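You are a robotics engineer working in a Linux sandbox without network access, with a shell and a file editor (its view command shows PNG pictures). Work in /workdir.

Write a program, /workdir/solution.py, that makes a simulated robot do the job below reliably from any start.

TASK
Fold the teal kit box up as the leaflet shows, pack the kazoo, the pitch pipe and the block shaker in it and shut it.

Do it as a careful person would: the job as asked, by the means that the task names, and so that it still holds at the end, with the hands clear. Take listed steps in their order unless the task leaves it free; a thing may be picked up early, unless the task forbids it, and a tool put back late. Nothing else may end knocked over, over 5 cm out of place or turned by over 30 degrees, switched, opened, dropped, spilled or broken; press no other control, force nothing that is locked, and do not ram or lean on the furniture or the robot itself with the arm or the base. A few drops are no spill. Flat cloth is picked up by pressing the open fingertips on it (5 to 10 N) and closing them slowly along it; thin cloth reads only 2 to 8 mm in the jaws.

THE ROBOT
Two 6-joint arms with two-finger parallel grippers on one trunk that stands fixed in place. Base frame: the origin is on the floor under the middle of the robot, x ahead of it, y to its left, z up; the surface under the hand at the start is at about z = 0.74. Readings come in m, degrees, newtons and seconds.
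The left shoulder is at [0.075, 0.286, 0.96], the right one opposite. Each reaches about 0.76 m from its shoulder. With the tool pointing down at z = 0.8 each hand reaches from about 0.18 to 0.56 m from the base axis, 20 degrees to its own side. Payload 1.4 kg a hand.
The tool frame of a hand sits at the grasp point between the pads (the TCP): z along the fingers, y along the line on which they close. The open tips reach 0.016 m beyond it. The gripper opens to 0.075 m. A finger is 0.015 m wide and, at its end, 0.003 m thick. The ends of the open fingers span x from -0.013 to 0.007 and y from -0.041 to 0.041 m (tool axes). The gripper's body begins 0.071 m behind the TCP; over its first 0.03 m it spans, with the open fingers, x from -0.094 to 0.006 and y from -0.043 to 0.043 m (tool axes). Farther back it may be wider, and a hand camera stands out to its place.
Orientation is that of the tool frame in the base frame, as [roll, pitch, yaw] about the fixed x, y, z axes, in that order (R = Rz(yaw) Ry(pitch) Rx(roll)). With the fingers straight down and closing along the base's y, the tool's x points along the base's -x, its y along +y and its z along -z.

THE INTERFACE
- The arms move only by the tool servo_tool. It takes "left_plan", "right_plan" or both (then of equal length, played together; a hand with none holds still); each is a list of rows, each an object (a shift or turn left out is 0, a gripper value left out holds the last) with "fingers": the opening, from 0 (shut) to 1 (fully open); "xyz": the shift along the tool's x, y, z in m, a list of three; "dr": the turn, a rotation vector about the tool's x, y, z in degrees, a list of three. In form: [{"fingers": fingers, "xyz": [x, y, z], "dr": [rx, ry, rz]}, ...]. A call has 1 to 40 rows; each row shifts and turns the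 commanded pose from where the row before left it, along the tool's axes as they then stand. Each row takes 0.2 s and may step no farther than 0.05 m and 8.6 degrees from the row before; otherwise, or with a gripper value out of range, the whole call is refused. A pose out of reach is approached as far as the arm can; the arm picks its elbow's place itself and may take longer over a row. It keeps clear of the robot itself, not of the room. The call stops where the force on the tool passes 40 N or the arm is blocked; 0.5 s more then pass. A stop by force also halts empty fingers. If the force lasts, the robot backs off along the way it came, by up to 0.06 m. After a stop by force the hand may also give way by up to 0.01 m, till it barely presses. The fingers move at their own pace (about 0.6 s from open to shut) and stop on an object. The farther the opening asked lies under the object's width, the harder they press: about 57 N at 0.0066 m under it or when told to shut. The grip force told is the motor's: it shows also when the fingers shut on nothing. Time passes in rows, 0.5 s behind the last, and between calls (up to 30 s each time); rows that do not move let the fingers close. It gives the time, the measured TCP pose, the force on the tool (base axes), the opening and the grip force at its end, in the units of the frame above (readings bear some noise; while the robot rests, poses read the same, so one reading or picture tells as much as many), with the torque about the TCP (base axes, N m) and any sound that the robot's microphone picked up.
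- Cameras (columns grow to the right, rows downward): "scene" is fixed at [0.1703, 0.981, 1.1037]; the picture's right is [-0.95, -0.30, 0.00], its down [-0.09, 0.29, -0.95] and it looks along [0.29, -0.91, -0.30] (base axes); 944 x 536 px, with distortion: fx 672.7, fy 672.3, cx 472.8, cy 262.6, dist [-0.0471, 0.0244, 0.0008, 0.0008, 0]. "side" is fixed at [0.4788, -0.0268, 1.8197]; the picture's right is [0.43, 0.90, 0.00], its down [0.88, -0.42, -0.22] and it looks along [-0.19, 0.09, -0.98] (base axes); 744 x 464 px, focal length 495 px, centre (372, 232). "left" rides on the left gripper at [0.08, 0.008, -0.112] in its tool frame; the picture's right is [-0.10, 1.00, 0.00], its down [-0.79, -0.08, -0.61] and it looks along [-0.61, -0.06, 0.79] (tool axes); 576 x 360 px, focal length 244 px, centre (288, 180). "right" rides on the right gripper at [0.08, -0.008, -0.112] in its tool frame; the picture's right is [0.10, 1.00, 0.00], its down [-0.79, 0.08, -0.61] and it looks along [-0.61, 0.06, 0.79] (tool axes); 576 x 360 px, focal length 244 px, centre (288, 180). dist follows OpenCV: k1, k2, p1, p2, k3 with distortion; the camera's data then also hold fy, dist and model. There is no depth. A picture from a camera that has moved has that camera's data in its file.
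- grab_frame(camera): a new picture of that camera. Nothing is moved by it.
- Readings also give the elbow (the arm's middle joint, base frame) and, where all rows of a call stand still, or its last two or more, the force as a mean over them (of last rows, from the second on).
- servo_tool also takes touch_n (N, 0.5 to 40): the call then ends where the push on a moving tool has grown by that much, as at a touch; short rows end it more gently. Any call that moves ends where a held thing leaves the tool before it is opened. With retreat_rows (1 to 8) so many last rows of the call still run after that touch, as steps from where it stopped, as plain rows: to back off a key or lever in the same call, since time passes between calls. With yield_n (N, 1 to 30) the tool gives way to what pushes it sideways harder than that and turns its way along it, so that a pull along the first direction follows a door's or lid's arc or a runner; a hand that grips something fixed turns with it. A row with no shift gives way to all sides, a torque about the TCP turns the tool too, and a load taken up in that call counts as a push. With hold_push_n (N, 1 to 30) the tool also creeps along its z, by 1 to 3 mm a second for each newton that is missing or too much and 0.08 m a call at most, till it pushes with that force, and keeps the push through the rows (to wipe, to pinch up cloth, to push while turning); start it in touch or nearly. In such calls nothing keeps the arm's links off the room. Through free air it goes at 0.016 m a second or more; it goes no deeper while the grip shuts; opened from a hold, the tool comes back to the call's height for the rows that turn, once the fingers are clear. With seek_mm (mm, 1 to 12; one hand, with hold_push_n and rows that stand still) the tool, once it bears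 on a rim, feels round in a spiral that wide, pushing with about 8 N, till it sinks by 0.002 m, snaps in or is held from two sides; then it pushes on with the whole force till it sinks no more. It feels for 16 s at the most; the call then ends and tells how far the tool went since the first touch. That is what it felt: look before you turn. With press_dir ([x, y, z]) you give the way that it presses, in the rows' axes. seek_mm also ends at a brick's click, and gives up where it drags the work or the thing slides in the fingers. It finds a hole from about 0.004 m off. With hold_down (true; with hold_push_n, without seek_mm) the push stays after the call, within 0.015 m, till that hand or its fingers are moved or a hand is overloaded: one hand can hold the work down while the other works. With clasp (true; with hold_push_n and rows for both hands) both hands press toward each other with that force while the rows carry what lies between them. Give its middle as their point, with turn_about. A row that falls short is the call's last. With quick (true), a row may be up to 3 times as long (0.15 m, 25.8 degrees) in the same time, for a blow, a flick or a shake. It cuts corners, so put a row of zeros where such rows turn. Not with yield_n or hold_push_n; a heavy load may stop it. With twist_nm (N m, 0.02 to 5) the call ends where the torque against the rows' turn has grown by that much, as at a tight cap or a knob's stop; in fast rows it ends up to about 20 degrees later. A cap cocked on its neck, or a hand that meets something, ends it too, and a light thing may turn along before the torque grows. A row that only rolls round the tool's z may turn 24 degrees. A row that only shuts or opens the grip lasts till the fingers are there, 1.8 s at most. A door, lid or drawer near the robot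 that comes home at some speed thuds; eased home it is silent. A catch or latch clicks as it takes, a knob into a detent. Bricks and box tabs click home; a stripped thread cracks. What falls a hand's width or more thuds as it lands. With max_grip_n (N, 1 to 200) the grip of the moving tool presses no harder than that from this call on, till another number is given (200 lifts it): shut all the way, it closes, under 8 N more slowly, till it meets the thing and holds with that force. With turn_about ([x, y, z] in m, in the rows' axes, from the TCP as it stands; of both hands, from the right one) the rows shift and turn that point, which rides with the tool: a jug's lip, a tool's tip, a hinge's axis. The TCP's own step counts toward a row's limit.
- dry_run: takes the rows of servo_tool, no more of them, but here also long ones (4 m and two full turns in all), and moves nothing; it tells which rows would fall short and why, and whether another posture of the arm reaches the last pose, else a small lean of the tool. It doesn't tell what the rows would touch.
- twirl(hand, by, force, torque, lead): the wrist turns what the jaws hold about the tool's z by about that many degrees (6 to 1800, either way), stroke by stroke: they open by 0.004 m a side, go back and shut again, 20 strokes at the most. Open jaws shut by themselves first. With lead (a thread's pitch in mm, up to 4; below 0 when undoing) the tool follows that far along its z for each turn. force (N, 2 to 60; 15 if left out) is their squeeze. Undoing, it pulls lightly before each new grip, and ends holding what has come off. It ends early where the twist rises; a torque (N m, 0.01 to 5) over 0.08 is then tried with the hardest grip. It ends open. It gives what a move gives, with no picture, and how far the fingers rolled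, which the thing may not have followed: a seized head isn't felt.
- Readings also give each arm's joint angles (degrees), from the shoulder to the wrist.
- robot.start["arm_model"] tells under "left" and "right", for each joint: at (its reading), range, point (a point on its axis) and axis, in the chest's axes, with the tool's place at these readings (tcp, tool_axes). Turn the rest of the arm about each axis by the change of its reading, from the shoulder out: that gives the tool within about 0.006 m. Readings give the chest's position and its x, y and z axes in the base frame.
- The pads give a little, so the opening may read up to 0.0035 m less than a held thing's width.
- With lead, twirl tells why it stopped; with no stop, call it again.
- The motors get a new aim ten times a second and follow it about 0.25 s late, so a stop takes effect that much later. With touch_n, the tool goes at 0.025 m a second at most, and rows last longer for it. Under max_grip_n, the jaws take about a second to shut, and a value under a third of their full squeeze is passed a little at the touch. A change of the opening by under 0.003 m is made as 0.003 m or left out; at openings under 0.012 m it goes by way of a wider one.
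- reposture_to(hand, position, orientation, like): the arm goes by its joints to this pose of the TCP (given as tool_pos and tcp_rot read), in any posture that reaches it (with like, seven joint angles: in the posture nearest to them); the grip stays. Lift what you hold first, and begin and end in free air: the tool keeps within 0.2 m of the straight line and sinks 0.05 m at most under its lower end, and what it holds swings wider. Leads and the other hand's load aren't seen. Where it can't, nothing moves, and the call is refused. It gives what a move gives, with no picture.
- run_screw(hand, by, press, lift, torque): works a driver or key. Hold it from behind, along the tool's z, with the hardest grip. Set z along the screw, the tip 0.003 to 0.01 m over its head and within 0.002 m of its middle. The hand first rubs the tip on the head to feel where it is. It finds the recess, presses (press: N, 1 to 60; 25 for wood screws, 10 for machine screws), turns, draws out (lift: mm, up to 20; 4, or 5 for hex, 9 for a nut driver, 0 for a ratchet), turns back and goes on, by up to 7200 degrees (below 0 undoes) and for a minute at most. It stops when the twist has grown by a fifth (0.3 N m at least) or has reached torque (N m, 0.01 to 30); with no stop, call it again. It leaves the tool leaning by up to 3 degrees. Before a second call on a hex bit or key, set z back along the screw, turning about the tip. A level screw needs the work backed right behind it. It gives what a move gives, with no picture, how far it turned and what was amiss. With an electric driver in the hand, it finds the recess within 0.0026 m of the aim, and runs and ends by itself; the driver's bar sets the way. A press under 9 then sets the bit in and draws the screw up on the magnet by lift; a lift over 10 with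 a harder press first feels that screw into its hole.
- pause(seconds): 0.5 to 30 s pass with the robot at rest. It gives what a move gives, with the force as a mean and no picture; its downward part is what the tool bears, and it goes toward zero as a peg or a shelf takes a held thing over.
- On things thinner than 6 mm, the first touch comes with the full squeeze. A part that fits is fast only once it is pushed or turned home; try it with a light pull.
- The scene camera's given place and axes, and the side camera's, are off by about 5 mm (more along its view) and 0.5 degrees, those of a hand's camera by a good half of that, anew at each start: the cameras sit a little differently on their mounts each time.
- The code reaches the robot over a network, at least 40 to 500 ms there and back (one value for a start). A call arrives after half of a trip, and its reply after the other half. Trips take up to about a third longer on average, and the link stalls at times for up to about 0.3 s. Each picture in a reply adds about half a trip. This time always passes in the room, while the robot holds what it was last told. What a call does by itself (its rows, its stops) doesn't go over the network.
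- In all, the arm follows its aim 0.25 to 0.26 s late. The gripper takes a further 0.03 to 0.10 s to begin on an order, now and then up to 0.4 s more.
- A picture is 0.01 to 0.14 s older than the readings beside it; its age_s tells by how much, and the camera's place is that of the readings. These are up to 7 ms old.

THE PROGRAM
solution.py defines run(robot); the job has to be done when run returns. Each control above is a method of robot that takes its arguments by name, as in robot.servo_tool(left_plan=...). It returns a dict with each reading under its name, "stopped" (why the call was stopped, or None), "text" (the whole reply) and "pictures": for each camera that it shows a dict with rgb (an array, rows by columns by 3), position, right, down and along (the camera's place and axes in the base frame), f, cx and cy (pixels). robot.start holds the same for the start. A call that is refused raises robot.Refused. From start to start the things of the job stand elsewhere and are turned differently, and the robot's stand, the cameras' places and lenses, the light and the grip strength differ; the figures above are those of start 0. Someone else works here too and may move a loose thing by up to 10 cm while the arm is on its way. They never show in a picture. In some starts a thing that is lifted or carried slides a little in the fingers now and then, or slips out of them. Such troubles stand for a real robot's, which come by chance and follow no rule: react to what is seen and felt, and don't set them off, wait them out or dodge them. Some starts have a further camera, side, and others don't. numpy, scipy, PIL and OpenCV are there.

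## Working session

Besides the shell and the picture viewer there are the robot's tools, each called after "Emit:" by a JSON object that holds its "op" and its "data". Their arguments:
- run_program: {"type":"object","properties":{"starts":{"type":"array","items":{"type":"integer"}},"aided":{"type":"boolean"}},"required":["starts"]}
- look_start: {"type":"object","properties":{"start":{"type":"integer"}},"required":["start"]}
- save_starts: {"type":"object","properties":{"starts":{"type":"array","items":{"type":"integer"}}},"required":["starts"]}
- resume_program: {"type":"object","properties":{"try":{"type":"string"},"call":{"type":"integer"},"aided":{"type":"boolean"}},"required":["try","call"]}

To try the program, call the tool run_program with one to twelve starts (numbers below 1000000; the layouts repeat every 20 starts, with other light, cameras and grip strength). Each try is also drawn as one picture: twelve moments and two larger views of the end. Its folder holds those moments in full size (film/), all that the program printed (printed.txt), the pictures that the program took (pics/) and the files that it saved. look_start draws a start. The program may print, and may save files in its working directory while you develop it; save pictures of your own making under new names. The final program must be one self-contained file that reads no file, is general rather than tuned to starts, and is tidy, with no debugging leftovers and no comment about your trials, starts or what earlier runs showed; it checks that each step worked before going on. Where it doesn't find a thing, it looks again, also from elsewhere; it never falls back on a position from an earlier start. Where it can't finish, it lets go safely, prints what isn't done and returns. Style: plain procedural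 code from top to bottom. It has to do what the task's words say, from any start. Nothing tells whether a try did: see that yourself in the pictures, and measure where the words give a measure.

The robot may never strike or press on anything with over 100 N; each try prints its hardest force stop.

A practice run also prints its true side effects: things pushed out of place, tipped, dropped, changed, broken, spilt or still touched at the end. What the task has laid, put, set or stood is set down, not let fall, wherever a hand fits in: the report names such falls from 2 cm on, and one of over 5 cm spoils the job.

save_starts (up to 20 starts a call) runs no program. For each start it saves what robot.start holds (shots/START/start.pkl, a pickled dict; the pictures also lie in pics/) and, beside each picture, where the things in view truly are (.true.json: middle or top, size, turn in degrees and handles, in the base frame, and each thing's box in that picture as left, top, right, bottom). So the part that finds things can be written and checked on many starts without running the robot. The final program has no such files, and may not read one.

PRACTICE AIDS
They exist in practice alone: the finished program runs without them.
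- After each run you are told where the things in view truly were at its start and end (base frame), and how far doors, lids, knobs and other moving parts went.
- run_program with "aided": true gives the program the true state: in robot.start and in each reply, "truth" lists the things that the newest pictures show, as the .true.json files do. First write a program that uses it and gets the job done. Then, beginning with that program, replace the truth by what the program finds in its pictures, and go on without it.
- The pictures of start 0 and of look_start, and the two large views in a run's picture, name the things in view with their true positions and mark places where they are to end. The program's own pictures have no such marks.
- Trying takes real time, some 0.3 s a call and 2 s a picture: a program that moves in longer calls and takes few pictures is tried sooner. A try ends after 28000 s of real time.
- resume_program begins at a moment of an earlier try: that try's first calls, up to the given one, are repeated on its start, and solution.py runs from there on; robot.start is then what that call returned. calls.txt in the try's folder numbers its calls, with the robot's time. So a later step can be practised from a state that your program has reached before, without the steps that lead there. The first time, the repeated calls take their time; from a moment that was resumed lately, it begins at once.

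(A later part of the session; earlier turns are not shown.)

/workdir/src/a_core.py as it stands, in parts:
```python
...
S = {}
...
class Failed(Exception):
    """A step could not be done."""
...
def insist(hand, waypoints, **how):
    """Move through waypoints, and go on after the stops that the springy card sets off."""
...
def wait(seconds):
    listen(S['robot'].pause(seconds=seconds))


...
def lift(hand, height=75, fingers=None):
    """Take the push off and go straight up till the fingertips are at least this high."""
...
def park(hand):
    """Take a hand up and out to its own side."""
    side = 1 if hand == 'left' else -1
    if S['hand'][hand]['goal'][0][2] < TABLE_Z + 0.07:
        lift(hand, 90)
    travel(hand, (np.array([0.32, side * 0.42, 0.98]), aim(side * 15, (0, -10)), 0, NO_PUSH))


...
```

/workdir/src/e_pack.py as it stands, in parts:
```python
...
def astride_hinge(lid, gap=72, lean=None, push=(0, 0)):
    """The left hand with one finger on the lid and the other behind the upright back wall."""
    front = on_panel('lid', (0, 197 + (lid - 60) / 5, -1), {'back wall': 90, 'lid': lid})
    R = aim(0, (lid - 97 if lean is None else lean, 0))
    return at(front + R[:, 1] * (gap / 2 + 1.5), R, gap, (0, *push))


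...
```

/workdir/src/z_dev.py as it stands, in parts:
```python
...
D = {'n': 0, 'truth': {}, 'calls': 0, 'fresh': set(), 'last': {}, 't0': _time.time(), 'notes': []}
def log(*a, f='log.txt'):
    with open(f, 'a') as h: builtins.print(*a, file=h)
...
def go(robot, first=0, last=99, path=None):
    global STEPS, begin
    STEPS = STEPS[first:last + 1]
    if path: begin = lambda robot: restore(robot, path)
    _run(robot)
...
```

```bash
cd /workdir && cat src/e_pack.py; cat build.sh sm.sh t2.sh ed.py
```

```text
# ---------------------------------------------------------------- packing and shutting

SEATS = {'pitch pipe': (24, -38), 'kazoo': (-38, 2), 'block shaker': (24, 34)}   # in the box, lengthwise along its y
CARRY = 62           # mm by which a carried instrument is lifted
# Angles of the back wall, the lid and its flap at which they come to rest, from wide open to shut.
LID_STATES = [(38, 0, 50), (45, 22, 50), (48, 52, 50), (68, 54, 50), (84, 56, 50), (85, 68, 50), (88, 82, 70), (88, 92, 88)]
SLANT = turn([0, -20, 0])   # of the carrying hand, which keeps its broad fingers clear of the box's back


def grip_on(name, place, height=0):
    """Place and orientation of the right hand's fingertips round an instrument, and the hand's yaw."""
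    p = np.array([*place[:2], height + 3]) * MM + TABLE_Z * UP
    radial = np.degrees(np.arctan2(*outward('right', p)[1::-1]))
    off = (place[2] - radial + 90) % 180 - 90
    offs = (0, 45, 90, -45) if name == 'pitch pipe' else (off, off - 180 * np.sign(off))
    leans = sorted(product((0, 8, -8, 16, -16), range(-30, 41, 5)), key=lambda lean: 3 * abs(lean[0]) + abs(lean[1]))
    for (side, back), off in product(leans, offs):
        R = aim(radial + off) @ SLANT @ turn([0, back, 0]) @ turn([side, 0, 0])
        if reaches('right', p, R) and reaches('right', p + CARRY * MM * UP, R):
            return p + abs(R[2, 1]) * (ITEMS[name][1] / 2 + 10) * MM * UP, R, radial + off
    raise Failed(f'the {name} is out of reach')


def awkward(name):
    """Whether an instrument lies too far or too near to be taken with about the slant that suits the box."""
    _, R, yaw = grip_on(name, S['items'][name])
    side, back, _ = turn_of((aim(yaw) @ SLANT).T @ R)
    return abs(side) > 4 or not -12 < back < 7


def floor_under(place):
    """Height (mm) of what an instrument at this place lies on: the box's floor, or the table."""
    origin, axes = box_frame()
    return CARD if (abs((place[:2] - origin[:2] / MM) @ axes[:2, :2]) < 83).all() else 0


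def hover_over(name):
    """Bring the right hand over an instrument, and measure from there where it lies now."""
    for attempt, twist in enumerate((0, 0, 35, 0, 70, 0)):
        if S['items'].get(name) is None:
            survey([name], max(2, attempt + 1))
        place, S['items'][name] = S['items'][name], None
        if place is None:
            break
        p, R, yaw = grip_on(name, place)
        R = turn([0, 0, twist if yaw < 20 else -twist]) @ R
        above = p - 0.08 * R[:, 2]
        travel('right', (above, leant('right', [above], R), 75, NO_PUSH))
        S['items'][name] = seen = spot_item(name, [grab('right')], place[:2], 150, 1.5)
        if seen is not None and np.linalg.norm((seen - place)[:2]) < 15 and abs((seen[2] - place[2] + 90) % 180 - 90) < 12:
            return
    raise Failed(f'the {name} is not to be found')


def take(name):
    """Pick up the instrument under the right hand; tell the fingertips' height (mm) over its base, orientation and yaw."""
    width, floor = ITEMS[name][1], floor_under(S['items'][name])
    p, R, yaw = grip_on(name, S['items'][name], floor)
    wide = min(75, width + 24)
    move(step=15, grip=200, right=[(p - back * MM * R[:, 2], R, wide, NO_PUSH) for back in (45, 32)])
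    settle('right')
    move(step=6, right=[(p, R, wide, NO_PUSH)])
    if abs(close_on('right', 18) - width) > 7:
        raise Failed(f'the fingers missed the {name}')
    S['source'] = p, R
    move(step=10, right=[(p + CARRY * MM * UP, R, None, NO_PUSH)])
    return (p[2] - TABLE_Z) / MM - floor, R, yaw


def set_down(p, R):
    """Carry what the right hand holds to a place, lower it till it stands, and let go."""
    held = gap_of('right')
    over = np.r_[p[:2], S['hand']['right']['goal'][0][2]]
    move(step=18, right=[(over, R, None, NO_PUSH)])
    settle('right')
    if gap_of('right') < held - 8:
        raise Failed('an instrument slipped from the fingers')
    move(step=8, right=[(p + 0.008 * UP, R, None, NO_PUSH)])
    move(step=3, rest=2, right=[(p - 0.0005 * UP, R, None, NO_PUSH)])
    S['source'] = None
    move(step=12, grip=200, right=[(p, R, held + 12, NO_PUSH)] * 3 + [(p - 0.04 * R[:, 2], R, None, NO_PUSH)])
    lift('right', 90)


def set_aside(name):
    """Move an instrument to a bare spot of the table that is in easy reach and out of the blank's way."""
    others = [place[:2] for other, place in S['items'].items() if other != name and place is not None]
    spots = [spot for spot in S['bare spots'] if all(np.linalg.norm(spot - other) > 95 for other in others)]
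    if not spots:
        raise Failed(f'there is no room to set the {name} aside')
    hover_over(name)
    height, R, yaw = take(name)
    p = np.r_[spots[0], height] * MM + TABLE_Z * UP
    turns = sorted(range(-90, 91, 15), key=lambda degrees: abs(yaw + degrees - 10))
    for degrees in turns:
        if all(reaches('right', p + z * UP, turn([0, 0, degrees]) @ R) for z in (0, CARRY * MM)):
            set_down(p, turn([0, 0, degrees]) @ R)
            S['items'][name] = np.r_[spots[0], yaw + degrees]
            return
    raise Failed(f'the {name} cannot be set aside')


def in_the_way(name):
    """Whether the blank would come near an instrument as it slides to where it is folded."""
    length, width, _ = ITEMS[name]
    place, first = S['items'][name], S['est'][BOX]
    ends = place[:2] + np.outer([-1, 0, 1], turn([0, 0, place[2]])[:2, 0]) * (length - width) / 2
    for share in np.linspace(0.2, 1, 9):
        x, y, yaw = first + share * (np.array([min(WORK_X, S['room'] - 152), FRONT_Y, 0]) - first)
        rim = RIM[:, :2] @ turn([0, 0, yaw])[:2, :2].T + (x, y)
        if np.linalg.norm(rim[:, None] - ends, axis=2).min() < width / 2 + 32 * share:
            return True
    return False


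def make_room():
    """Set aside the instruments that lie in the way of the folding."""
    for name in sorted(ITEMS, key=lambda name: S['items'][name][0] if S['items'].get(name) is not None else 0):
        if S['items'].get(name) is not None and in_the_way(name):
            set_aside(name)
    park('right')


def look_into_box():
    """Measure the box's place from the right hand, and tell which instruments lie on its floor."""
    picture = look('right', at((0, -20, 130), aim(90) @ SLANT))
    origin, axes = box_frame()
    packed = []
    for name in ITEMS:
        place = spot_item(name, [picture], origin[:2] / MM, 130, 1.5)
        if place is not None:
            S['items'][name] = place
            length, width, _ = ITEMS[name]
            ends = place[:2] + np.outer([-1, 1], turn([0, 0, place[2]])[:2, 0]) * (length - width) / 2
            if (abs((ends - origin[:2] / MM) @ axes[:2, :2] - [0, 4]) < np.array([79, 81]) - width / 2).all():
                packed.append(name)
    return packed


def pack():
    """Set the instruments down in the box, one after the other, till all three are seen in it."""
    park('left')
    for _ in range(7):
        packed = look_into_box()
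        missing = [name for name in SEATS if name not in packed]
        if not missing:
            return
        name = missing[0]
        hover_over(name)
        if awkward(name):
            set_aside(name)
            hover_over(name)
        height, R, yaw = take(name)
        half_turned, R = (turn([0, 0, share * (90 - yaw)]) @ R for share in (0.5, 1))
        over = at((*SEATS[name], CARRY + height), R)
        move(step=18, right=[((S['hand']['right']['goal'][0] + over[0]) / 2, half_turned, None, NO_PUSH), over])
        box_may_have_moved(3, 1)
        fit_box(grab('right'))
        p, R, *_ = at((*SEATS[name], CARD + height), R)
        set_down(p, R)
        S['items'][name] = np.r_[p[:2] / MM, S['est'][BOX][2] + 90]
    raise Failed(f"not in the box: {', '.join(missing)}")


def behind_lid(wall, lid, up, lean, clear=0):
    """The left hand's shut fingers against the lid's outside, so far up from its crease."""
    return at(on_panel('lid', (0, 131.6 + up, -3.5 - clear), {'back wall': wall, 'lid': lid}), aim(0, (lean, 0)), 0)


def astride_hinge(lid, gap=72, lean=None, push=(0, 0)):
    """The left hand with one finger on the lid and the other behind the upright back wall."""
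    front = on_panel('lid', (0, 197 + (lid - 60) / 5, -1), {'back wall': 90, 'lid': lid})
    R = aim(0, (lid - 97 if lean is None else lean, 0))
    return at(front + R[:, 1] * (gap / 2 + 1.5), R, gap, (0, *push))


def before_flap(y, z, push=0):
    """The right hand's shut fingers, with the corner that faces the box at this place."""
    return at((0, y - 2.5, z - 1.5), aim(0, (30, 0)), 0, (0, push, 0))


def bring_lid_over():
    """Sweep the back wall upright and the lid two thirds down from behind, and keep them so with the left hand."""
    wall, lid = angle('back wall'), angle('lid')
    if lid < 20:
        park('right')
        box_may_have_moved(6, 1)
        look_over_box()
        park('left')
    look('right', at((-10, -135, 110), aim(25, (25, 0))))
    if wall + lid < 135:
        hold_front_wall()
    S['loose'] = 'back wall'
    beyond = np.array([S['est'][BOX][0], LID_Y + 310, 190]) * MM + TABLE_Z * UP
    travel('left', (beyond, leant('left', [beyond], aim(0, (-25, 0))), 0, NO_PUSH))
    sweep = [(55, 5, 115, -48), (62, 10, 105, -45), (62, 12, 55, -45), (75, 22, 55, -40), (91, 35, 55, -35)]
    sweep, up = (sweep, 120) if lid < 20 else ([(85, min(lid, 50), 25, -40)], 25)
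    move(step=15, left=[behind_lid(wall, lid, up, -45, 70), behind_lid(wall, lid, up, -50, 15)])
    move(step=6, left=[behind_lid(wall, lid, up, -50)] + [behind_lid(max(wall, b), *rest) for b, *rest in sweep]
         + [behind_lid(91, 50, 62, -30), behind_lid(91, 62, 62, -26)])
    move(step=2.5, left=[astride_hinge(60, gap, -24) for gap in np.linspace(4, 75, 16)])
    move(step=3, angle=2, left=[astride_hinge(60, 75)])
    if holds('right'):
        move(step=8, right=[at(xyz, aim(0, (40, 0)), 0) for xyz in ((0, -81, 48), (0, -95, 58), (0, -135, 90))])
    insist('left', [astride_hinge(66, push=(-1, -0.5))], step=2)
    S['angles'].update({'back wall': 90, 'lid': 65, 'lid flap': FLAP_REST})


def press_lid(z, push):
    """Bring the right hand's fingertips down to this height over the lid's front edge; tell how high they stop."""
    def pose(height, newtons=0):
        return at((0, -73, height), aim(0, (3, 0)), 14, (0, 0, -newtons))

    move(step=8, right=[pose(110)])
    insist('right', [pose(z), pose(z, push)], step=3, rest=1)
    return tip_in_box('right')[2]


def tuck_flap_in(z):
    """Lead the flap into the box with a fingertip, which clings to its face, and press the lid down to this height.

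    The fingertip comes down along the lid's arc, bends the flap square and lowers it; while the flap's
    edge still stands on the front wall, it pushes the flap further in.
    """
    def on_flap(lid):
        return before_flap(*on_panel('lid flap', (0, 315, -1.5), {**S['angles'], 'lid': lid})[1:])

    way_out = [before_flap(-90, 57), before_flap(-125, 60), before_flap(-125, 110)]
    move(step=12, right=[before_flap(-135, 150), on_flap(48)])
    settle('right')
    move(step=5, right=[on_flap(lid) for lid in (54, 60, 65, 70)])
    move(step=2.5, rest=1, right=[before_flap(-66, 76, 2)], left=[astride_hinge(70, push=(-2, 0))])
    for y in (-65, -60, -55):
        move(step=3, rest=1, right=[before_flap(y, 54, 2)])
        insist('left', [astride_hinge(84, push=(-1.5, -1))], step=2, angle=2)
        move(step=5, right=way_out)
        if press_lid(z, 3) < 68:
            wait(8)
            break
        lift('right', 110)
        insist('left', [astride_hinge(76, push=(-2.5, 0))], step=2, angle=2)
        move(step=8, right=way_out[::-1])
    lift('right', 120)
    insist('left', [astride_hinge(84, 75)], step=5)
    lift('left', 130)
    park('left')
    wait(8)
    S['angles'].update({'back wall': 88, 'lid': 92, 'lid flap': 88})


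def lid_opening():
    """Tell by how many degrees the lid stands open.

    The right hand looks from the front, clear of a lid that has sprung up. A lid that is down is
    then measured from behind, where its front edge shows against the table.
    """
    S['loose'] = 'back wall'
    box_may_have_moved(8, 2)
    picture = look('right', at((0, -135, 150), aim(85, (30, 0))))
    S['angles'].update(best_cover(picture, *camera_in_box(picture), ['back wall', 'lid', 'lid flap'], LID_STATES))
    if angle('lid') > 75:
        S['loose'] = None
        park('right')
        look('left', at((0, 150, 150), aim(-85, (-40, 0))), 'lid')
        park('left')
    return 180 - angle('back wall', 'lid')


def shut():
    """Shut the lid, and see that it stays shut.

    The lid is pressed flush only once it holds by itself, for that would flatten a flap that has stayed outside.
    """
    opening = lid_opening() if S['loose'] else 180 - angle('back wall')
    for z in (55, 55, 52, 48):
        if opening > 8:
            bring_lid_over()
            tuck_flap_in(z)
            opening = lid_opening()
        if opening <= 8:
            travel('right', before_flap(-125, 130))
            press_lid(48, 7)
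            wait(10)
            lift('right', 120)
            opening = lid_opening()
            if opening < 3.5:
                return
    raise Failed('the lid does not stay shut')
#!/bin/sh
# usage: build.sh < experiment ; dev build
cd /workdir; cat src/[a-y]_*.py src/z_dev.py - > solution.py; python3 -c "import solution"
#!/bin/bash
# sm.sh RUN : step summary
for d in runs/$1_*; do echo "# ${d#runs/}"; grep -E "^!!|ERR|== ${2:-[0-9]+} |FAILED|SOUND" $d/log.txt | sed -E 's/ real [0-9]*//; s/\| l \[.*//; s/\.( |\])/\1/g; s/  +/ /g' | cut -c1-${3:-170}; done
#!/bin/bash
# t2.sh DIR FROMCALL [TO]
./tr.sh runs/$1 | awk -v a=$2 -v b=${3:-9999} '$1>=a && $1<=b' | sed 's/stopped in row.*left the tool.*/SLIP/; s/ [0-9]*s / /' | cut -c1-140
grep -E "ERR|TEXT.*reach" runs/$1/log.txt | cut -c1-260
A, B, C, F, P, M, Z = ['/workdir/src/' + x for x in ('a_core.py', 'b_vis.py', 'c_find.py', 'd_fold.py', 'e_pack.py', 'f_main.py', 'z_dev.py')]
def sub(f, a, b, n=1):
    s = open(f).read(); assert s.count(a) >= 1, (f, a); assert n == 0 or s.count(a) == 1, (f, a, s.count(a)); open(f, 'w').write(s.replace(a, b))
def put(f, name, text):
    """replace a top-level def"""
    import re
    s = open(f).read(); m = re.search(r'^def ' + name + r'\(.*?(?=^\S|\Z)', s[:], re.S | re.M)
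    i = s.index('def ' + name + '(') if s.startswith('def ' + name + '(') else s.index('\ndef ' + name + '(') + 1
    m = re.search(r'\n\n\n(?=\S)', s[i:]); j = i + m.start() + 3 if m else len(s)
    open(f, 'w').write(s[:i] + (text.strip('\n') + ('\n\n\n' if m else '\n') if text.strip() else '') + s[j:])
```

```bash
cd /workdir && ls runs | grep -E '^09[5-8]' | tr '\n' ' '; cat > my/exp_inject.py <<'EOF'
def exp(robot):
    global press_tabs_home, tuck_flap_in
    n = int(os.getcwd().split('start')[-1])
    if n == 3:
        _p = press_tabs_home
        def press_tabs_home():
            if not D.get('inj'):
                D['inj'] = 1; raise Failed('INJECTED')
            _p()
    if n == 7:
        _t = tuck_flap_in
        def tuck_flap_in(z):
            if not D.get('inj'):
                D['inj'] = 1; log('!! INJECTED')
                lift('right', 120); insist('left', [astride_hinge(84, push=(-1.5, -1))], step=2, angle=2); wait(8)
                insist('left', [astride_hinge(84, 75)], step=5); lift('left', 130); park('left'); wait(8)
                S['angles'].update({'back wall': 88, 'lid': 92, 'lid flap': 88})
                return
            _t(z)
    go(robot)
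EOF
./build.sh < my/exp_inject.py && cp -r src my/src_v11
```

```text
095_start9 096_start9 097_start9 098_start1 098_start11 098_start13 098_start14 098_start15 098_start17 098_start18 098_start19 098_start4 098_start9 
```

Emit:
{"op": "run_program", "data": {"starts": [11,13,14,15,1,3,7,24,25,26,29,39], "aided": true}}

```text
start 11: the program ran to its end; ended at 1963 s after 695 calls; force stops 0; side effects: none; picture: runs/099_start11/film.png
truly, at the start (base frame, m): teal kit box middle [0.321, 0.02, 0.741], turned -15.0 degrees; kazoo middle [0.266, -0.29, 0.753], turned -101.0 degrees; teal kit box inside top [0.322, 0.021, 0.743], turned -15.0 degrees; pitch pipe middle [0.479, -0.306, 0.749], turned 161.0 degrees; block shaker middle [0.452, -0.212, 0.755], turned -53.0 degrees; teal kit box left side middle [0.22, 0.046, 0.741], turned to 0.0 degrees (shut 90.0, open 0.0); teal kit box front wall middle [0.294, -0.086, 0.741], turned to -0.0 degrees (shut 90.0, open 0.0); teal kit box left front ear middle [0.193, -0.062, 0.741], turned to -0.0 degrees (shut 90.0, open 0.0); teal kit box wall top middle [0.287, -0.111, 0.741], turned to -0.0 degrees (shut 90.0, open 0.0); teal kit box back wall middle [0.349, 0.125, 0.741], turned to -0.0 degrees (shut 90.0, open 0.0); teal kit box left back ear middle [0.248, 0.151, 0.741], turned to 0.0 degrees (shut 90.0, open 0.0); teal kit box right side middle [0.422, -0.007, 0.741], turned to 0.0 degrees (shut 90.0, open 0.0); teal kit box inner wall middle [0.281, -0.136, 0.741], turned to 0.0 degrees (shut 90.0, open 0.0); teal kit box right front ear middle [0.394, -0.115, 0.741], turned to -0.0 degrees (shut 90.0, open 0.0); teal kit box right back ear middle [0.449, 0.099, 0.741],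 turned to 0.0 degrees (shut 90.0, open 0.0); teal kit box lid middle [0.375, 0.226, 0.741], turned to 0.0 degrees (shut 90.0, open 0.0)
truly, at the end (base frame, m): teal kit box middle [0.374, 0.047, 0.741], turned -3.0 degrees; kazoo middle [0.334, 0.044, 0.756], turned 88.0 degrees; pitch pipe middle [0.397, 0.009, 0.752], turned -111.0 degrees; block shaker middle [0.398, 0.083, 0.758], turned 86.0 degrees; yellow patch lead middle [0.345, -0.557, 0.743]; blue patch lead middle [0.265, -0.557, 0.743]; red patch lead middle [0.425, -0.557, 0.743]; yellow patch lead middle [0.505, -0.557, 0.743]; yellow patch plug middle [0.325, -0.662, 0.747], turned 171.0 degrees; blue patch plug middle [0.285, -0.662, 0.747], turned 12.0 degrees; yellow patch plug middle [0.365, -0.662, 0.747], turned 14.0 degrees; blue patch plug middle [0.245, -0.662, 0.747], turned 111.0 degrees; red patch plug middle [0.405, -0.662, 0.747], turned 128.0 degrees; teal kit box left back ear middle [0.322, 0.134, 0.764], turned to 89.3 degrees (shut 90.0, open 0.0); red patch plug middle [0.445, -0.662, 0.747], turned 130.0 degrees; teal kit box back wall middle [0.379, 0.134, 0.764], turned to 87.1 degrees (shut 90.0, open 0.0)
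truly, parts that move: teal kit box left side turns from 90 (shut) to 0 (open) degrees: 0 at the start, 0 to 134.3 on the way, 89.1 at the end; teal kit box front wall turns from 90 (shut) to 0 (open) degrees: -0 at the start, -0.1 to 90.7 on the way, 89.4 at the end; teal kit box left front ear turns from 90 (shut) to 0 (open) degrees: -0 at the start, -0.3 to 142.1 on the way, 89.6 at the end; teal kit box wall top turns from 90 (shut) to 0 (open) degrees: -0 at the start, -1.6 to 81.9 on the way, 80.6 at the end; teal kit box back wall turns from 90 (shut) to 0 (open) degrees: -0 at the start, -0.1 to 90.6 on the way, 87.1 at the end; teal kit box left back ear turns from 90 (shut) to 0 (open) degrees: 0 at the start, -0.3 to 153.8 on the way, 89.3 at the end; teal kit box right side turns from 90 (shut) to 0 (open) degrees: 0 at the start, 0 to 123 on the way, 89.3 at the end; teal kit box inner wall turns from 90 (shut) to 0 (open) degrees: 0 at the start, 0 to 128 on the way, 98.4 at the end

start 13: the program ran to its end; ended at 1847 s after 612 calls; force stops 0; side effects: none; picture: runs/099_start13/film.png
truly, at the start (base frame, m): teal kit box middle [0.365, 0.103, 0.741], turned -3.0 degrees; kazoo middle [0.323, -0.196, 0.753], turned 91.0 degrees; teal kit box inside top [0.365, 0.104, 0.743], turned -3.0 degrees; pitch pipe middle [0.555, -0.205, 0.749], turned 166.0 degrees; block shaker middle [0.412, -0.341, 0.755], turned -123.0 degrees; teal kit box left side middle [0.261, 0.108, 0.741], turned to 0.0 degrees (shut 90.0, open 0.0); teal kit box front wall middle [0.359, -0.007, 0.741], turned to -0.0 degrees (shut 90.0, open 0.0); teal kit box left front ear middle [0.255, -0.003, 0.741], turned to -0.0 degrees (shut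 90.0, open 0.0); teal kit box wall top middle [0.357, -0.032, 0.741], turned to -0.0 degrees (shut 90.0, open 0.0); teal kit box inner wall middle [0.356, -0.058, 0.741], turned to 0.0 degrees (shut 90.0, open 0.0); teal kit box back wall middle [0.371, 0.212, 0.741], turned to -0.0 degrees (shut 90.0, open 0.0); teal kit box right side middle [0.469, 0.097, 0.741], turned to 0.0 degrees (shut 90.0, open 0.0); teal kit box left back ear middle [0.267, 0.217, 0.741], turned to 0.0 degrees (shut 90.0, open 0.0); teal kit box right front ear middle [0.462, -0.015, 0.741], turned to -0.0 degrees (shut 90.0, open 0.0); teal kit box right back ear middle [0.475, 0.205, 0.741], turned to 0.0 degrees (shut 90.0, open 0.0); leaflet middle [0.61, 0.089, 0.873], turned -91.0 degrees
truly, at the end (base frame, m): teal kit box middle [0.382, 0.052, 0.741], turned -2.0 degrees; kazoo middle [0.344, 0.057, 0.756], turned 88.0 degrees; teal kit box inside top [0.382, 0.054, 0.743], turned -2.0 degrees; pitch pipe middle [0.404, 0.011, 0.752], turned -118.0 degrees; block shaker middle [0.409, 0.092, 0.758], turned -93.0 degrees; yellow patch lead middle [0.345, -0.557, 0.743]; blue patch lead middle [0.265, -0.557, 0.743]; red patch lead middle [0.425, -0.557, 0.743]; yellow patch plug middle [0.325, -0.662, 0.747], turned 171.0 degrees; yellow patch lead middle [0.505, -0.557, 0.743]; blue patch plug middle [0.285, -0.662, 0.747], turned 12.0 degrees; yellow patch plug middle [0.365, -0.662, 0.747], turned 14.0 degrees; blue patch plug middle [0.245, -0.662, 0.747], turned 111.0 degrees; red patch plug middle [0.405, -0.662, 0.747], turned 128.0 degrees; teal kit box left back ear middle [0.329, 0.138, 0.764], turned to 89.3 degrees (shut 90.0, open 0.0); red patch plug middle [0.445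, -0.662, 0.747], turned 130.0 degrees
truly, parts that move: teal kit box left side turns from 90 (shut) to 0 (open) degrees: 0 at the start, 0 to 134.8 on the way, 89.1 at the end; teal kit box front wall turns from 90 (shut) to 0 (open) degrees: -0 at the start, -0.1 to 90.8 on the way, 89.4 at the end; teal kit box left front ear turns from 90 (shut) to 0 (open) degrees: -0 at the start, -1.2 to 139 on the way, 89.6 at the end; teal kit box wall top turns from 90 (shut) to 0 (open) degrees: -0 at the start, -1.7 to 81.2 on the way, 80.9 at the end; teal kit box inner wall turns from 90 (shut) to 0 (open) degrees: 0 at the start, 0 to 129 on the way, 98 at the end; teal kit box back wall turns from 90 (shut) to 0 (open) degrees: -0 at the start, -0.2 to 90.6 on the way, 87.2 at the end; teal kit box right side turns from 90 (shut) to 0 (open) degrees: 0 at the start, 0 to 124.5 on the way, 89.9 at the end; teal kit box left back ear turns from 90 (shut) to 0 (open) degrees: 0 at the start, -1.2 to 143.4 on the way, 89.3 at the end

start 14: the program ran to its end; ended at 1998 s after 683 calls; force stops 0; side effects: none; picture: runs/099_start14/film.png
truly, at the start (base frame, m): teal kit box middle [0.4, 0.243, 0.741], turned 4.0 degrees; kazoo middle [0.466, -0.213, 0.753], turned 8.0 degrees; teal kit box inside top [0.4, 0.245, 0.743], turned 4.0 degrees; pitch pipe middle [0.467, -0.03, 0.749], turned -28.0 degrees; block shaker middle [0.332, -0.147, 0.755], turned -2.0 degrees; blue patch plug middle [0.345, -0.512, 0.747], turned 111.0 degrees; blue patch plug middle [0.385, -0.512, 0.747], turned 12.0 degrees; blue patch lead middle [0.365, -0.407, 0.743]; yellow patch plug middle [0.425, -0.512, 0.747], turned 171.0 degrees; yellow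 patch lead middle [0.445, -0.407, 0.743]; yellow patch plug middle [0.465, -0.512, 0.747], turned 14.0 degrees; red patch plug middle [0.505, -0.512, 0.747], turned 128.0 degrees; teal kit box left side middle [0.296, 0.236, 0.741], turned to 0.0 degrees (shut 90.0, open 0.0); red patch lead middle [0.525, -0.407, 0.743]; teal kit box left front ear middle [0.304, 0.124, 0.741], turned to -0.0 degrees (shut 90.0, open 0.0); red patch plug middle [0.545, -0.512, 0.747], turned 130.0 degrees
truly, at the end (base frame, m): teal kit box middle [0.375, 0.047, 0.741], turned -3.0 degrees; kazoo middle [0.34, 0.046, 0.756], turned 88.0 degrees; teal kit box inside top [0.375, 0.049, 0.743], turned -3.0 degrees; pitch pipe middle [0.395, 0.008, 0.752], turned 17.0 degrees; block shaker middle [0.399, 0.084, 0.758], turned 86.0 degrees; blue patch lead middle [0.365, -0.407, 0.743]; blue patch plug middle [0.345, -0.512, 0.747], turned 111.0 degrees; blue patch plug middle [0.385, -0.512, 0.747], turned 12.0 degrees; yellow patch lead middle [0.445, -0.407, 0.743]; yellow patch plug middle [0.425, -0.512, 0.747], turned 171.0 degrees; yellow patch plug middle [0.465, -0.512, 0.747], turned 14.0 degrees; red patch plug middle [0.505, -0.512, 0.747], turned 128.0 degrees; red patch lead middle [0.525, -0.407, 0.743]; red patch plug middle [0.545, -0.512, 0.747], turned 130.0 degrees; teal kit box left back ear middle [0.323, 0.133, 0.764], turned to 89.5 degrees (shut 90.0, open 0.0); teal kit box back wall middle [0.379, 0.135, 0.764], turned to 87.1 degrees (shut 90.0, open 0.0)
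truly, parts that move: teal kit box left side turns from 90 (shut) to 0 (open) degrees: 0 at the start, 0 to 133.6 on the way, 89.1 at the end; teal kit box left front ear turns from 90 (shut) to 0 (open) degrees: -0 at the start, -6.3 to 140.4 on the way, 89.6 at the end; teal kit box front wall turns from 90 (shut) to 0 (open) degrees: -0 at the start, -0.1 to 90.7 on the way, 89.5 at the end; teal kit box left back ear turns from 90 (shut) to 0 (open) degrees: 0 at the start, 0 to 158.1 on the way, 89.5 at the end; teal kit box wall top turns from 90 (shut) to 0 (open) degrees: -0 at the start, -1.7 to 80.8 on the way, 79 at the end; teal kit box back wall turns from 90 (shut) to 0 (open) degrees: -0 at the start, -0.1 to 90.7 on the way, 87.1 at the end; teal kit box right back ear turns from 90 (shut) to 0 (open) degrees: 0 at the start, 0 to 148.2 on the way, 89.3 at the end; teal kit box right side turns from 90 (shut) to 0 (open) degrees: 0 at the start, 0 to 127.3 on the way, 89.1 at the end

start 15: the program ran to its end; ended at 2236 s after 840 calls; force stops 0; side effects: none; picture: runs/099_start15/film.png
truly, at the start (base frame, m): teal kit box middle [0.326, 0.117, 0.741], turned 20.0 degrees; kazoo middle [0.452, -0.233, 0.753], turned 64.0 degrees; teal kit box inside top [0.326, 0.119, 0.743], turned 20.0 degrees; pitch pipe middle [0.243, -0.27, 0.749], turned 179.0 degrees; block shaker middle [0.248, -0.138, 0.755], turned -145.0 degrees; teal kit box left side middle [0.228, 0.082, 0.741], turned to 0.0 degrees (shut 90.0, open 0.0); teal kit box left front ear middle [0.266, -0.023, 0.741], turned to -0.0 degrees (shut 90.0, open 0.0); teal kit box left back ear middle [0.192, 0.184, 0.741], turned to 0.0 degrees (shut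 90.0, open 0.0); teal kit box front wall middle [0.363, 0.014, 0.741], turned to -0.0 degrees (shut 90.0, open 0.0); teal kit box back wall middle [0.29, 0.22, 0.741], turned to -0.0 degrees (shut 90.0, open 0.0); teal kit box wall top middle [0.372, -0.01, 0.741], turned to -0.0 degrees (shut 90.0, open 0.0); teal kit box right side middle [0.425, 0.152, 0.741], turned to 0.0 degrees (shut 90.0, open 0.0); teal kit box inner wall middle [0.381, -0.034, 0.741], turned to 0.0 degrees (shut 90.0, open 0.0); teal kit box right front ear middle [0.462, 0.047, 0.741], turned to -0.0 degrees (shut 90.0, open 0.0); teal kit box right back ear middle [0.388, 0.254, 0.741], turned to 0.0 degrees (shut 90.0, open 0.0); teal kit box left lid wing middle [0.165, 0.289, 0.741], turned to 0.0 degrees (shut 90.0, open 0.0)
truly, at the end (base frame, m): teal kit box middle [0.372, 0.048, 0.741], turned -3.0 degrees; kazoo middle [0.335, 0.049, 0.756], turned 86.0 degrees; teal kit box inside top [0.372, 0.05, 0.743], turned -3.0 degrees; pitch pipe middle [0.393, 0.003, 0.752], turned 159.0 degrees; block shaker middle [0.399, 0.079, 0.758], turned -94.0 degrees; yellow patch lead middle [0.345, -0.507, 0.743]; blue patch lead middle [0.265, -0.507, 0.743]; red patch lead middle [0.425, -0.507, 0.743]; yellow patch plug middle [0.325, -0.612, 0.747], turned 171.0 degrees; blue patch plug middle [0.285, -0.612, 0.747], turned 12.0 degrees; yellow patch plug middle [0.365, -0.612, 0.747], turned 14.0 degrees; blue patch plug middle [0.245, -0.612, 0.747], turned 111.0 degrees; red patch plug middle [0.405, -0.612, 0.747], turned 128.0 degrees; yellow patch lead middle [0.505, -0.507, 0.743]; red patch plug middle [0.445, -0.612, 0.747], turned 130.0 degrees; yellow patch plug middle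 [0.485, -0.612, 0.747], turned 171.0 degrees
truly, parts that move: teal kit box left side turns from 90 (shut) to 0 (open) degrees: 0 at the start, 0 to 132.3 on the way, 89 at the end; teal kit box left front ear turns from 90 (shut) to 0 (open) degrees: -0 at the start, -0 to 141.2 on the way, 89.6 at the end; teal kit box left back ear turns from 90 (shut) to 0 (open) degrees: 0 at the start, 0 to 156.8 on the way, 89.4 at the end; teal kit box front wall turns from 90 (shut) to 0 (open) degrees: -0 at the start, -0.1 to 90.8 on the way, 89.4 at the end; teal kit box back wall turns from 90 (shut) to 0 (open) degrees: -0 at the start, -0.1 to 90.7 on the way, 87.1 at the end; teal kit box wall top turns from 90 (shut) to 0 (open) degrees: -0 at the start, -1.8 to 81.9 on the way, 81.5 at the end; teal kit box right side turns from 90 (shut) to 0 (open) degrees: 0 at the start, 0 to 127.1 on the way, 89 at the end; teal kit box inner wall turns from 90 (shut) to 0 (open) degrees: 0 at the start, 0 to 124.2 on the way, 97.5 at the end

start 1: the program ran to its end; ended at 2061 s after 757 calls; force stops 0; side effects: none; picture: runs/099_start1/film.png
truly, at the start (base frame, m): teal kit box middle [0.292, -0.078, 0.741], turned 6.0 degrees; kazoo middle [0.223, -0.314, 0.753], turned -73.0 degrees; teal kit box inside top [0.291, -0.076, 0.743], turned 6.0 degrees; pitch pipe middle [0.32, -0.317, 0.749], turned 89.0 degrees; block shaker middle [0.429, -0.406, 0.755], turned 8.0 degrees; teal kit box back wall middle [0.28, 0.031, 0.741], turned to -0.0 degrees (shut 90.0, open 0.0); teal kit box left back ear middle [0.177, 0.02, 0.741], turned to 0.0 degrees (shut 90.0, open 0.0); teal kit box inner wall middle [0.308, -0.237, 0.741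], turned to 0.0 degrees (shut 90.0, open 0.0); teal kit box right back ear middle [0.384, 0.041, 0.741], turned to 0.0 degrees (shut 90.0, open 0.0); teal kit box left side middle [0.188, -0.088, 0.741], turned to 0.0 degrees (shut 90.0, open 0.0); teal kit box wall top middle [0.306, -0.212, 0.741], turned to -0.0 degrees (shut 90.0, open 0.0); teal kit box lid middle [0.269, 0.135, 0.741], turned to 0.0 degrees (shut 90.0, open 0.0); teal kit box right side middle [0.395, -0.067, 0.741], turned to 0.0 degrees (shut 90.0, open 0.0); teal kit box front wall middle [0.303, -0.186, 0.741], turned to -0.0 degrees (shut 90.0, open 0.0); teal kit box left lid wing middle [0.175, 0.128, 0.741], turned to 0.0 degrees (shut 90.0, open 0.0); teal kit box left front ear middle [0.2, -0.2, 0.741], turned to -0.0 degrees (shut 90.0, open 0.0)
truly, at the end (base frame, m): teal kit box middle [0.374, 0.052, 0.741], turned -3.0 degrees; kazoo middle [0.334, 0.05, 0.756], turned 88.0 degrees; teal kit box inside top [0.374, 0.054, 0.743], turned -3.0 degrees; pitch pipe middle [0.395, 0.014, 0.752], turned 91.0 degrees; block shaker middle [0.397, 0.086, 0.758], turned 87.0 degrees; yellow patch lead middle [0.295, -0.607, 0.743]; red patch lead middle [0.375, -0.607, 0.743]; blue patch lead middle [0.215, -0.607, 0.743]; yellow patch lead middle [0.455, -0.607, 0.743]; teal kit box left back ear middle [0.322, 0.139, 0.764], turned to 89.3 degrees (shut 90.0, open 0.0); teal kit box back wall middle [0.378, 0.14, 0.764], turned to 87.2 degrees (shut 90.0, open 0.0); yellow patch plug middle [0.315, -0.712, 0.747], turned 14.0 degrees; red patch plug middle [0.355, -0.712, 0.747], turned 128.0 degrees; yellow patch plug middle [0.275, -0.712, 0.747], turned 171.0 degrees; teal kit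 box right back ear middle [0.434, 0.133, 0.764], turned to 89.4 degrees (shut 90.0, open 0.0); red patch plug middle [0.395, -0.712, 0.747], turned 130.0 degrees
truly, parts that move: teal kit box back wall turns from 90 (shut) to 0 (open) degrees: -0 at the start, -0.1 to 90.6 on the way, 87.2 at the end; teal kit box left back ear turns from 90 (shut) to 0 (open) degrees: 0 at the start, -1.9 to 150.6 on the way, 89.3 at the end; teal kit box inner wall turns from 90 (shut) to 0 (open) degrees: 0 at the start, 0 to 125.3 on the way, 99.1 at the end; teal kit box right back ear turns from 90 (shut) to 0 (open) degrees: 0 at the start, 0 to 149 on the way, 89.4 at the end; teal kit box left side turns from 90 (shut) to 0 (open) degrees: 0 at the start, 0 to 135.3 on the way, 89.1 at the end; teal kit box wall top turns from 90 (shut) to 0 (open) degrees: -0 at the start, -1.7 to 80.1 on the way, 79.8 at the end; teal kit box lid turns from 90 (shut) to 0 (open) degrees: 0 at the start, -0.1 to 92.3 on the way, 92.3 at the end; teal kit box right side turns from 90 (shut) to 0 (open) degrees: 0 at the start, 0 to 132.9 on the way, 90.1 at the end

start 3: the program ran to its end; ended at 2009 s after 835 calls; force stops 0; side effects: none; picture: runs/099_start3/film.png
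truly, at the start (base frame, m): teal kit box middle [0.302, 0.08, 0.741], turned 4.0 degrees; kazoo middle [0.207, -0.195, 0.753], turned -138.0 degrees; teal kit box inside top [0.302, 0.082, 0.743], turned 4.0 degrees; pitch pipe middle [0.566, -0.137, 0.749], turned -70.0 degrees; block shaker middle [0.337, -0.183, 0.755], turned -142.0 degrees; teal kit box left side middle [0.199, 0.072, 0.741], turned to 0.0 degrees (shut 90.0, open 0.0); teal kit box inner wall middle [0.315, -0.08, 0.741], turned to 0.0 degrees (shut 90.0, open 0.0); teal kit box front wall middle [0.311, -0.029, 0.741], turned to -0.0 degrees (shut 90.0, open 0.0); teal kit box left front ear middle [0.207, -0.039, 0.741], turned to -0.0 degrees (shut 90.0, open 0.0); teal kit box wall top middle [0.313, -0.055, 0.741], turned to -0.0 degrees (shut 90.0, open 0.0); teal kit box back wall middle [0.294, 0.189, 0.741], turned to -0.0 degrees (shut 90.0, open 0.0); teal kit box left back ear middle [0.191, 0.181, 0.741], turned to 0.0 degrees (shut 90.0, open 0.0); teal kit box right side middle [0.406, 0.088, 0.741], turned to 0.0 degrees (shut 90.0, open 0.0); teal kit box right front ear middle [0.415, -0.023, 0.741], turned to -0.0 degrees (shut 90.0, open 0.0); teal kit box right back ear middle [0.398, 0.196, 0.741], turned to 0.0 degrees (shut 90.0, open 0.0); teal kit box lid middle [0.286, 0.293, 0.741], turned to 0.0 degrees (shut 90.0, open 0.0)
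truly, at the end (base frame, m): teal kit box middle [0.375, 0.052, 0.741], turned -2.0 degrees; kazoo middle [0.337, 0.054, 0.756], turned -92.0 degrees; teal kit box inside top [0.375, 0.054, 0.743], turned -2.0 degrees; pitch pipe middle [0.398, 0.013, 0.752], turned 3.0 degrees; block shaker middle [0.402, 0.083, 0.758], turned -93.0 degrees; yellow patch lead middle [0.295, -0.507, 0.743]; red patch lead middle [0.375, -0.507, 0.743]; blue patch lead middle [0.215, -0.507, 0.743]; yellow patch lead middle [0.455, -0.507, 0.743]; yellow patch plug middle [0.315, -0.612, 0.747], turned 14.0 degrees; red patch plug middle [0.355, -0.612, 0.747], turned 128.0 degrees; yellow patch plug middle [0.275, -0.612, 0.747], turned 171.0 degrees; red patch plug middle [0.395, -0.612, 0.747], turned 130.0 degrees; blue patch plug middle [0.235, -0.612, 0.747], turned 12.0 degrees; yellow patch plug middle [0.435, -0.612, 0.747], turned 171.0 degrees; blue patch plug middle [0.195, -0.612, 0.747], turned 111.0 degrees
truly, parts that move: teal kit box left side turns from 90 (shut) to 0 (open) degrees: 0 at the start, 0 to 134.4 on the way, 89.1 at the end; teal kit box inner wall turns from 90 (shut) to 0 (open) degrees: 0 at the start, 0 to 123.2 on the way, 98.4 at the end; teal kit box front wall turns from 90 (shut) to 0 (open) degrees: -0 at the start, -0.1 to 90.8 on the way, 89.4 at the end; teal kit box left front ear turns from 90 (shut) to 0 (open) degrees: -0 at the start, -0.4 to 141.9 on the way, 89.6 at the end; teal kit box wall top turns from 90 (shut) to 0 (open) degrees: -0 at the start, -1.7 to 81.1 on the way, 80.6 at the end; teal kit box back wall turns from 90 (shut) to 0 (open) degrees: -0 at the start, -0.2 to 90.6 on the way, 87.1 at the end; teal kit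 box left back ear turns from 90 (shut) to 0 (open) degrees: 0 at the start, -0.4 to 146.4 on the way, 89.3 at the end; teal kit box right side turns from 90 (shut) to 0 (open) degrees: 0 at the start, 0 to 132.8 on the way, 89.7 at the end

start 7: the program ran to its end; ended at 2167 s after 729 calls; force stops 0; side effects: none; picture: runs/099_start7/film.png
truly, at the start (base frame, m): teal kit box middle [0.311, 0.119, 0.741], turned -3.0 degrees; kazoo middle [0.35, -0.164, 0.753], turned -100.0 degrees; teal kit box inside top [0.311, 0.12, 0.743], turned -3.0 degrees; pitch pipe middle [0.553, -0.202, 0.749], turned 152.0 degrees; block shaker middle [0.551, -0.072, 0.755], turned -151.0 degrees; teal kit box inner wall middle [0.303, -0.042, 0.741], turned to 0.0 degrees (shut 90.0, open 0.0); teal kit box wall top middle [0.304, -0.016, 0.741], turned to -0.0 degrees (shut 90.0, open 0.0); teal kit box right side middle [0.415, 0.114, 0.741], turned to 0.0 degrees (shut 90.0, open 0.0); teal kit box left side middle [0.207, 0.124, 0.741], turned to 0.0 degrees (shut 90.0, open 0.0); teal kit box back wall middle [0.316, 0.228, 0.741], turned to -0.0 degrees (shut 90.0, open 0.0); teal kit box front wall middle [0.306, 0.01, 0.741], turned to -0.0 degrees (shut 90.0, open 0.0); teal kit box right front ear middle [0.41, 0.002, 0.741], turned to -0.0 degrees (shut 90.0, open 0.0); teal kit box right back ear middle [0.42, 0.222, 0.741], turned to 0.0 degrees (shut 90.0, open 0.0); teal kit box left back ear middle [0.212, 0.232, 0.741], turned to 0.0 degrees (shut 90.0, open 0.0); teal kit box left front ear middle [0.202, 0.012, 0.741], turned to -0.0 degrees (shut 90.0, open 0.0); teal kit box lid middle [0.321, 0.332, 0.741], turned to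 0.0 degrees (shut 90.0, open 0.0)
truly, at the end (base frame, m): teal kit box middle [0.372, 0.038, 0.741], turned -4.0 degrees; kazoo middle [0.334, 0.051, 0.756], turned -93.0 degrees; teal kit box inside top [0.372, 0.04, 0.743], turned -4.0 degrees; pitch pipe middle [0.392, 0.002, 0.752], turned -133.0 degrees; block shaker middle [0.398, 0.068, 0.758], turned -93.0 degrees; yellow patch lead middle [0.345, -0.457, 0.743]; blue patch lead middle [0.265, -0.457, 0.743]; red patch lead middle [0.425, -0.457, 0.743]; yellow patch plug middle [0.325, -0.562, 0.747], turned 171.0 degrees; blue patch plug middle [0.285, -0.562, 0.747], turned 12.0 degrees; yellow patch plug middle [0.365, -0.562, 0.747], turned 14.0 degrees; blue patch plug middle [0.245, -0.562, 0.747], turned 111.0 degrees; red patch plug middle [0.405, -0.562, 0.747], turned 128.0 degrees; red patch plug middle [0.445, -0.562, 0.747], turned 130.0 degrees; yellow patch lead middle [0.505, -0.457, 0.743]; yellow patch plug middle [0.485, -0.562, 0.747], turned 171.0 degrees
truly, parts that move: teal kit box inner wall turns from 90 (shut) to 0 (open) degrees: 0 at the start, 0 to 123.9 on the way, 99.2 at the end; teal kit box wall top turns from 90 (shut) to 0 (open) degrees: -0 at the start, -1.7 to 79.9 on the way, 79.8 at the end; teal kit box right side turns from 90 (shut) to 0 (open) degrees: 0 at the start, 0 to 132.4 on the way, 89.1 at the end; teal kit box left side turns from 90 (shut) to 0 (open) degrees: 0 at the start, 0 to 129.2 on the way, 89.1 at the end; teal kit box back wall turns from 90 (shut) to 0 (open) degrees: -0 at the start, -0.1 to 90.6 on the way, 87.1 at the end; teal kit box front wall turns from 90 (shut) to 0 (open) degrees: -0 at the start, -0.1 to 91 on the way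, 89.4 at the end; teal kit box right front ear turns from 90 (shut) to 0 (open) degrees: -0 at the start, -0 to 146.6 on the way, 89.6 at the end; teal kit box right back ear turns from 90 (shut) to 0 (open) degrees: 0 at the start, 0 to 146.1 on the way, 89.3 at the end

start 24: the program ran to its end; ended at 1862 s after 676 calls; force stops 0; side effects: none; picture: runs/099_start24/film.png
truly, at the start (base frame, m): teal kit box middle [0.391, 0.055, 0.741], turned 30.0 degrees; kazoo middle [0.284, -0.3, 0.753], turned 66.0 degrees; teal kit box inside top [0.39, 0.056, 0.743], turned 30.0 degrees; pitch pipe middle [0.558, -0.14, 0.749], turned 61.0 degrees; block shaker middle [0.508, -0.235, 0.755], turned 60.0 degrees; teal kit box left side middle [0.301, 0.002, 0.741], turned to 0.0 degrees (shut 90.0, open 0.0); teal kit box left back ear middle [0.246, 0.096, 0.741], turned to 0.0 degrees (shut 90.0, open 0.0); teal kit box back wall middle [0.335, 0.149, 0.741], turned to -0.0 degrees (shut 90.0, open 0.0); teal kit box left lid wing middle [0.2, 0.194, 0.741], turned to 0.0 degrees (shut 90.0, open 0.0); teal kit box left front ear middle [0.358, -0.094, 0.741], turned to -0.0 degrees (shut 90.0, open 0.0); teal kit box lid middle [0.283, 0.239, 0.741], turned to 0.0 degrees (shut 90.0, open 0.0); teal kit box front wall middle [0.446, -0.039, 0.741], turned to -0.0 degrees (shut 90.0, open 0.0); teal kit box wall top middle [0.459, -0.062, 0.741], turned to -0.0 degrees (shut 90.0, open 0.0); teal kit box right side middle [0.48, 0.108, 0.741], turned to 0.0 degrees (shut 90.0, open 0.0); teal kit box right back ear middle [0.425, 0.201, 0.741], turned to 0.0 degrees (shut 90.0, open 0.0); teal kit box inner wall middle [0.472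, -0.084, 0.741], turned to 0.0 degrees (shut 90.0, open 0.0)
truly, at the end (base frame, m): teal kit box middle [0.373, 0.052, 0.741], turned -2.0 degrees; kazoo middle [0.336, 0.051, 0.756], turned 87.0 degrees; teal kit box inside top [0.373, 0.054, 0.743], turned -2.0 degrees; pitch pipe middle [0.395, 0.014, 0.752], turned 133.0 degrees; block shaker middle [0.398, 0.093, 0.758], turned 88.0 degrees; blue patch lead middle [0.315, -0.507, 0.743]; yellow patch lead middle [0.395, -0.507, 0.743]; red patch lead middle [0.475, -0.507, 0.743]; blue patch plug middle [0.335, -0.612, 0.747], turned 12.0 degrees; blue patch plug middle [0.295, -0.612, 0.747], turned 111.0 degrees; yellow patch plug middle [0.375, -0.612, 0.747], turned 171.0 degrees; yellow patch plug middle [0.415, -0.612, 0.747], turned 14.0 degrees; red patch plug middle [0.455, -0.612, 0.747], turned 128.0 degrees; yellow patch lead middle [0.555, -0.507, 0.743]; red patch plug middle [0.495, -0.612, 0.747], turned 130.0 degrees; teal kit box left back ear middle [0.32, 0.137, 0.764], turned to 89.3 degrees (shut 90.0, open 0.0)
truly, parts that move: teal kit box left side turns from 90 (shut) to 0 (open) degrees: 0 at the start, 0 to 132.6 on the way, 89.1 at the end; teal kit box left back ear turns from 90 (shut) to 0 (open) degrees: 0 at the start, 0 to 147.4 on the way, 89.3 at the end; teal kit box back wall turns from 90 (shut) to 0 (open) degrees: -0 at the start, -0.2 to 90.6 on the way, 87.1 at the end; teal kit box left lid wing turns from 90 (shut) to 0 (open) degrees: 0 at the start, 0 to 151.7 on the way, 89.2 at the end; teal kit box left front ear turns from 90 (shut) to 0 (open) degrees: -0 at the start, -0 to 141.8 on the way, 89.6 at the end; teal kit box lid turns from 90 (shut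) to 0 (open) degrees: 0 at the start, 0 to 92.4 on the way, 92.4 at the end; teal kit box front wall turns from 90 (shut) to 0 (open) degrees: -0 at the start, -0.1 to 91.4 on the way, 89.4 at the end; teal kit box wall top turns from 90 (shut) to 0 (open) degrees: -0 at the start, -1.6 to 80.5 on the way, 80.3 at the end

start 25: the program ran to its end; ended at 1999 s after 1281 calls; force stops 1, the hardest at 40 N; side effects: none; picture: runs/099_start25/film.png
truly, at the start (base frame, m): teal kit box middle [0.29, 0.202, 0.741], turned 29.0 degrees; kazoo middle [0.502, -0.173, 0.753], turned -157.0 degrees; teal kit box inside top [0.289, 0.204, 0.743], turned 29.0 degrees; pitch pipe middle [0.234, -0.122, 0.749], turned 150.0 degrees; block shaker middle [0.548, -0.045, 0.755], turned -26.0 degrees; teal kit box right side middle [0.381, 0.252, 0.741], turned to 0.0 degrees (shut 90.0, open 0.0); teal kit box front wall middle [0.343, 0.106, 0.741], turned to -0.0 degrees (shut 90.0, open 0.0); teal kit box right front ear middle [0.435, 0.155, 0.741], turned to -0.0 degrees (shut 90.0, open 0.0); teal kit box wall top middle [0.355, 0.084, 0.741], turned to -0.0 degrees (shut 90.0, open 0.0); teal kit box back wall middle [0.237, 0.298, 0.741], turned to -0.0 degrees (shut 90.0, open 0.0); teal kit box left side middle [0.199, 0.152, 0.741], turned to 0.0 degrees (shut 90.0, open 0.0); teal kit box right back ear middle [0.329, 0.348, 0.741], turned to 0.0 degrees (shut 90.0, open 0.0); teal kit box inner wall middle [0.368, 0.061, 0.741], turned to 0.0 degrees (shut 90.0, open 0.0); teal kit box left front ear middle [0.253, 0.054, 0.741], turned to -0.0 degrees (shut 90.0, open 0.0); teal kit box left back ear middle [0.147, 0.247,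 0.741], turned to 0.0 degrees (shut 90.0, open 0.0); leaflet middle [0.611, 0.242, 0.873], turned -87.0 degrees
truly, at the end (base frame, m): teal kit box middle [0.38, 0.045, 0.741], turned -2.0 degrees; kazoo middle [0.502, -0.173, 0.753], turned -157.0 degrees; teal kit box inside top [0.38, 0.046, 0.743], turned -2.0 degrees; pitch pipe middle [0.234, -0.122, 0.749], turned 150.0 degrees; block shaker middle [0.372, -0.21, 0.755], turned 4.0 degrees; teal kit box lid flap middle [0.387, 0.295, 0.888], turned to 52.8 degrees (shut 90.0, open 0.0); yellow patch lead middle [0.345, -0.407, 0.743]; teal kit box left lid wing middle [0.309, 0.225, 0.835], turned to 92.0 degrees (shut 90.0, open 0.0); blue patch lead middle [0.265, -0.407, 0.743]; yellow patch plug middle [0.325, -0.512, 0.747], turned 171.0 degrees; blue patch plug middle [0.285, -0.512, 0.747], turned 12.0 degrees; yellow patch plug middle [0.365, -0.512, 0.747], turned 14.0 degrees; teal kit box lid middle [0.385, 0.231, 0.819], turned to -0.1 degrees (shut 90.0, open 0.0); blue patch plug middle [0.245, -0.512, 0.747], turned 111.0 degrees; red patch lead middle [0.425, -0.407, 0.743]; red patch plug middle [0.405, -0.512, 0.747], turned 128.0 degrees
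truly, parts that move: teal kit box right side turns from 90 (shut) to 0 (open) degrees: 0 at the start, 0 to 127.2 on the way, 89.2 at the end; teal kit box front wall turns from 90 (shut) to 0 (open) degrees: -0 at the start, -0.1 to 90.6 on the way, 89.4 at the end; teal kit box right front ear turns from 90 (shut) to 0 (open) degrees: -0 at the start, -0 to 140.5 on the way, 89.6 at the end; teal kit box wall top turns from 90 (shut) to 0 (open) degrees: -0 at the start, -1.6 to 80.6 on the way, 80.3 at the end; teal kit box back wall turns from 90 (shut) to 0 (open) degrees: -0 at the start, -0.1 to 82 on the way, 38 at the end; teal kit box left side turns from 90 (shut) to 0 (open) degrees: 0 at the start, 0 to 130.2 on the way, 88.7 at the end; teal kit box right back ear turns from 90 (shut) to 0 (open) degrees: 0 at the start, 0 to 149.4 on the way, 89.3 at the end; teal kit box inner wall turns from 90 (shut) to 0 (open) degrees: 0 at the start, 0 to 131 on the way, 98.7 at the end

start 26: the program ran to its end; ended at 1821 s after 696 calls; force stops 0; side effects: none; picture: runs/099_start26/film.png
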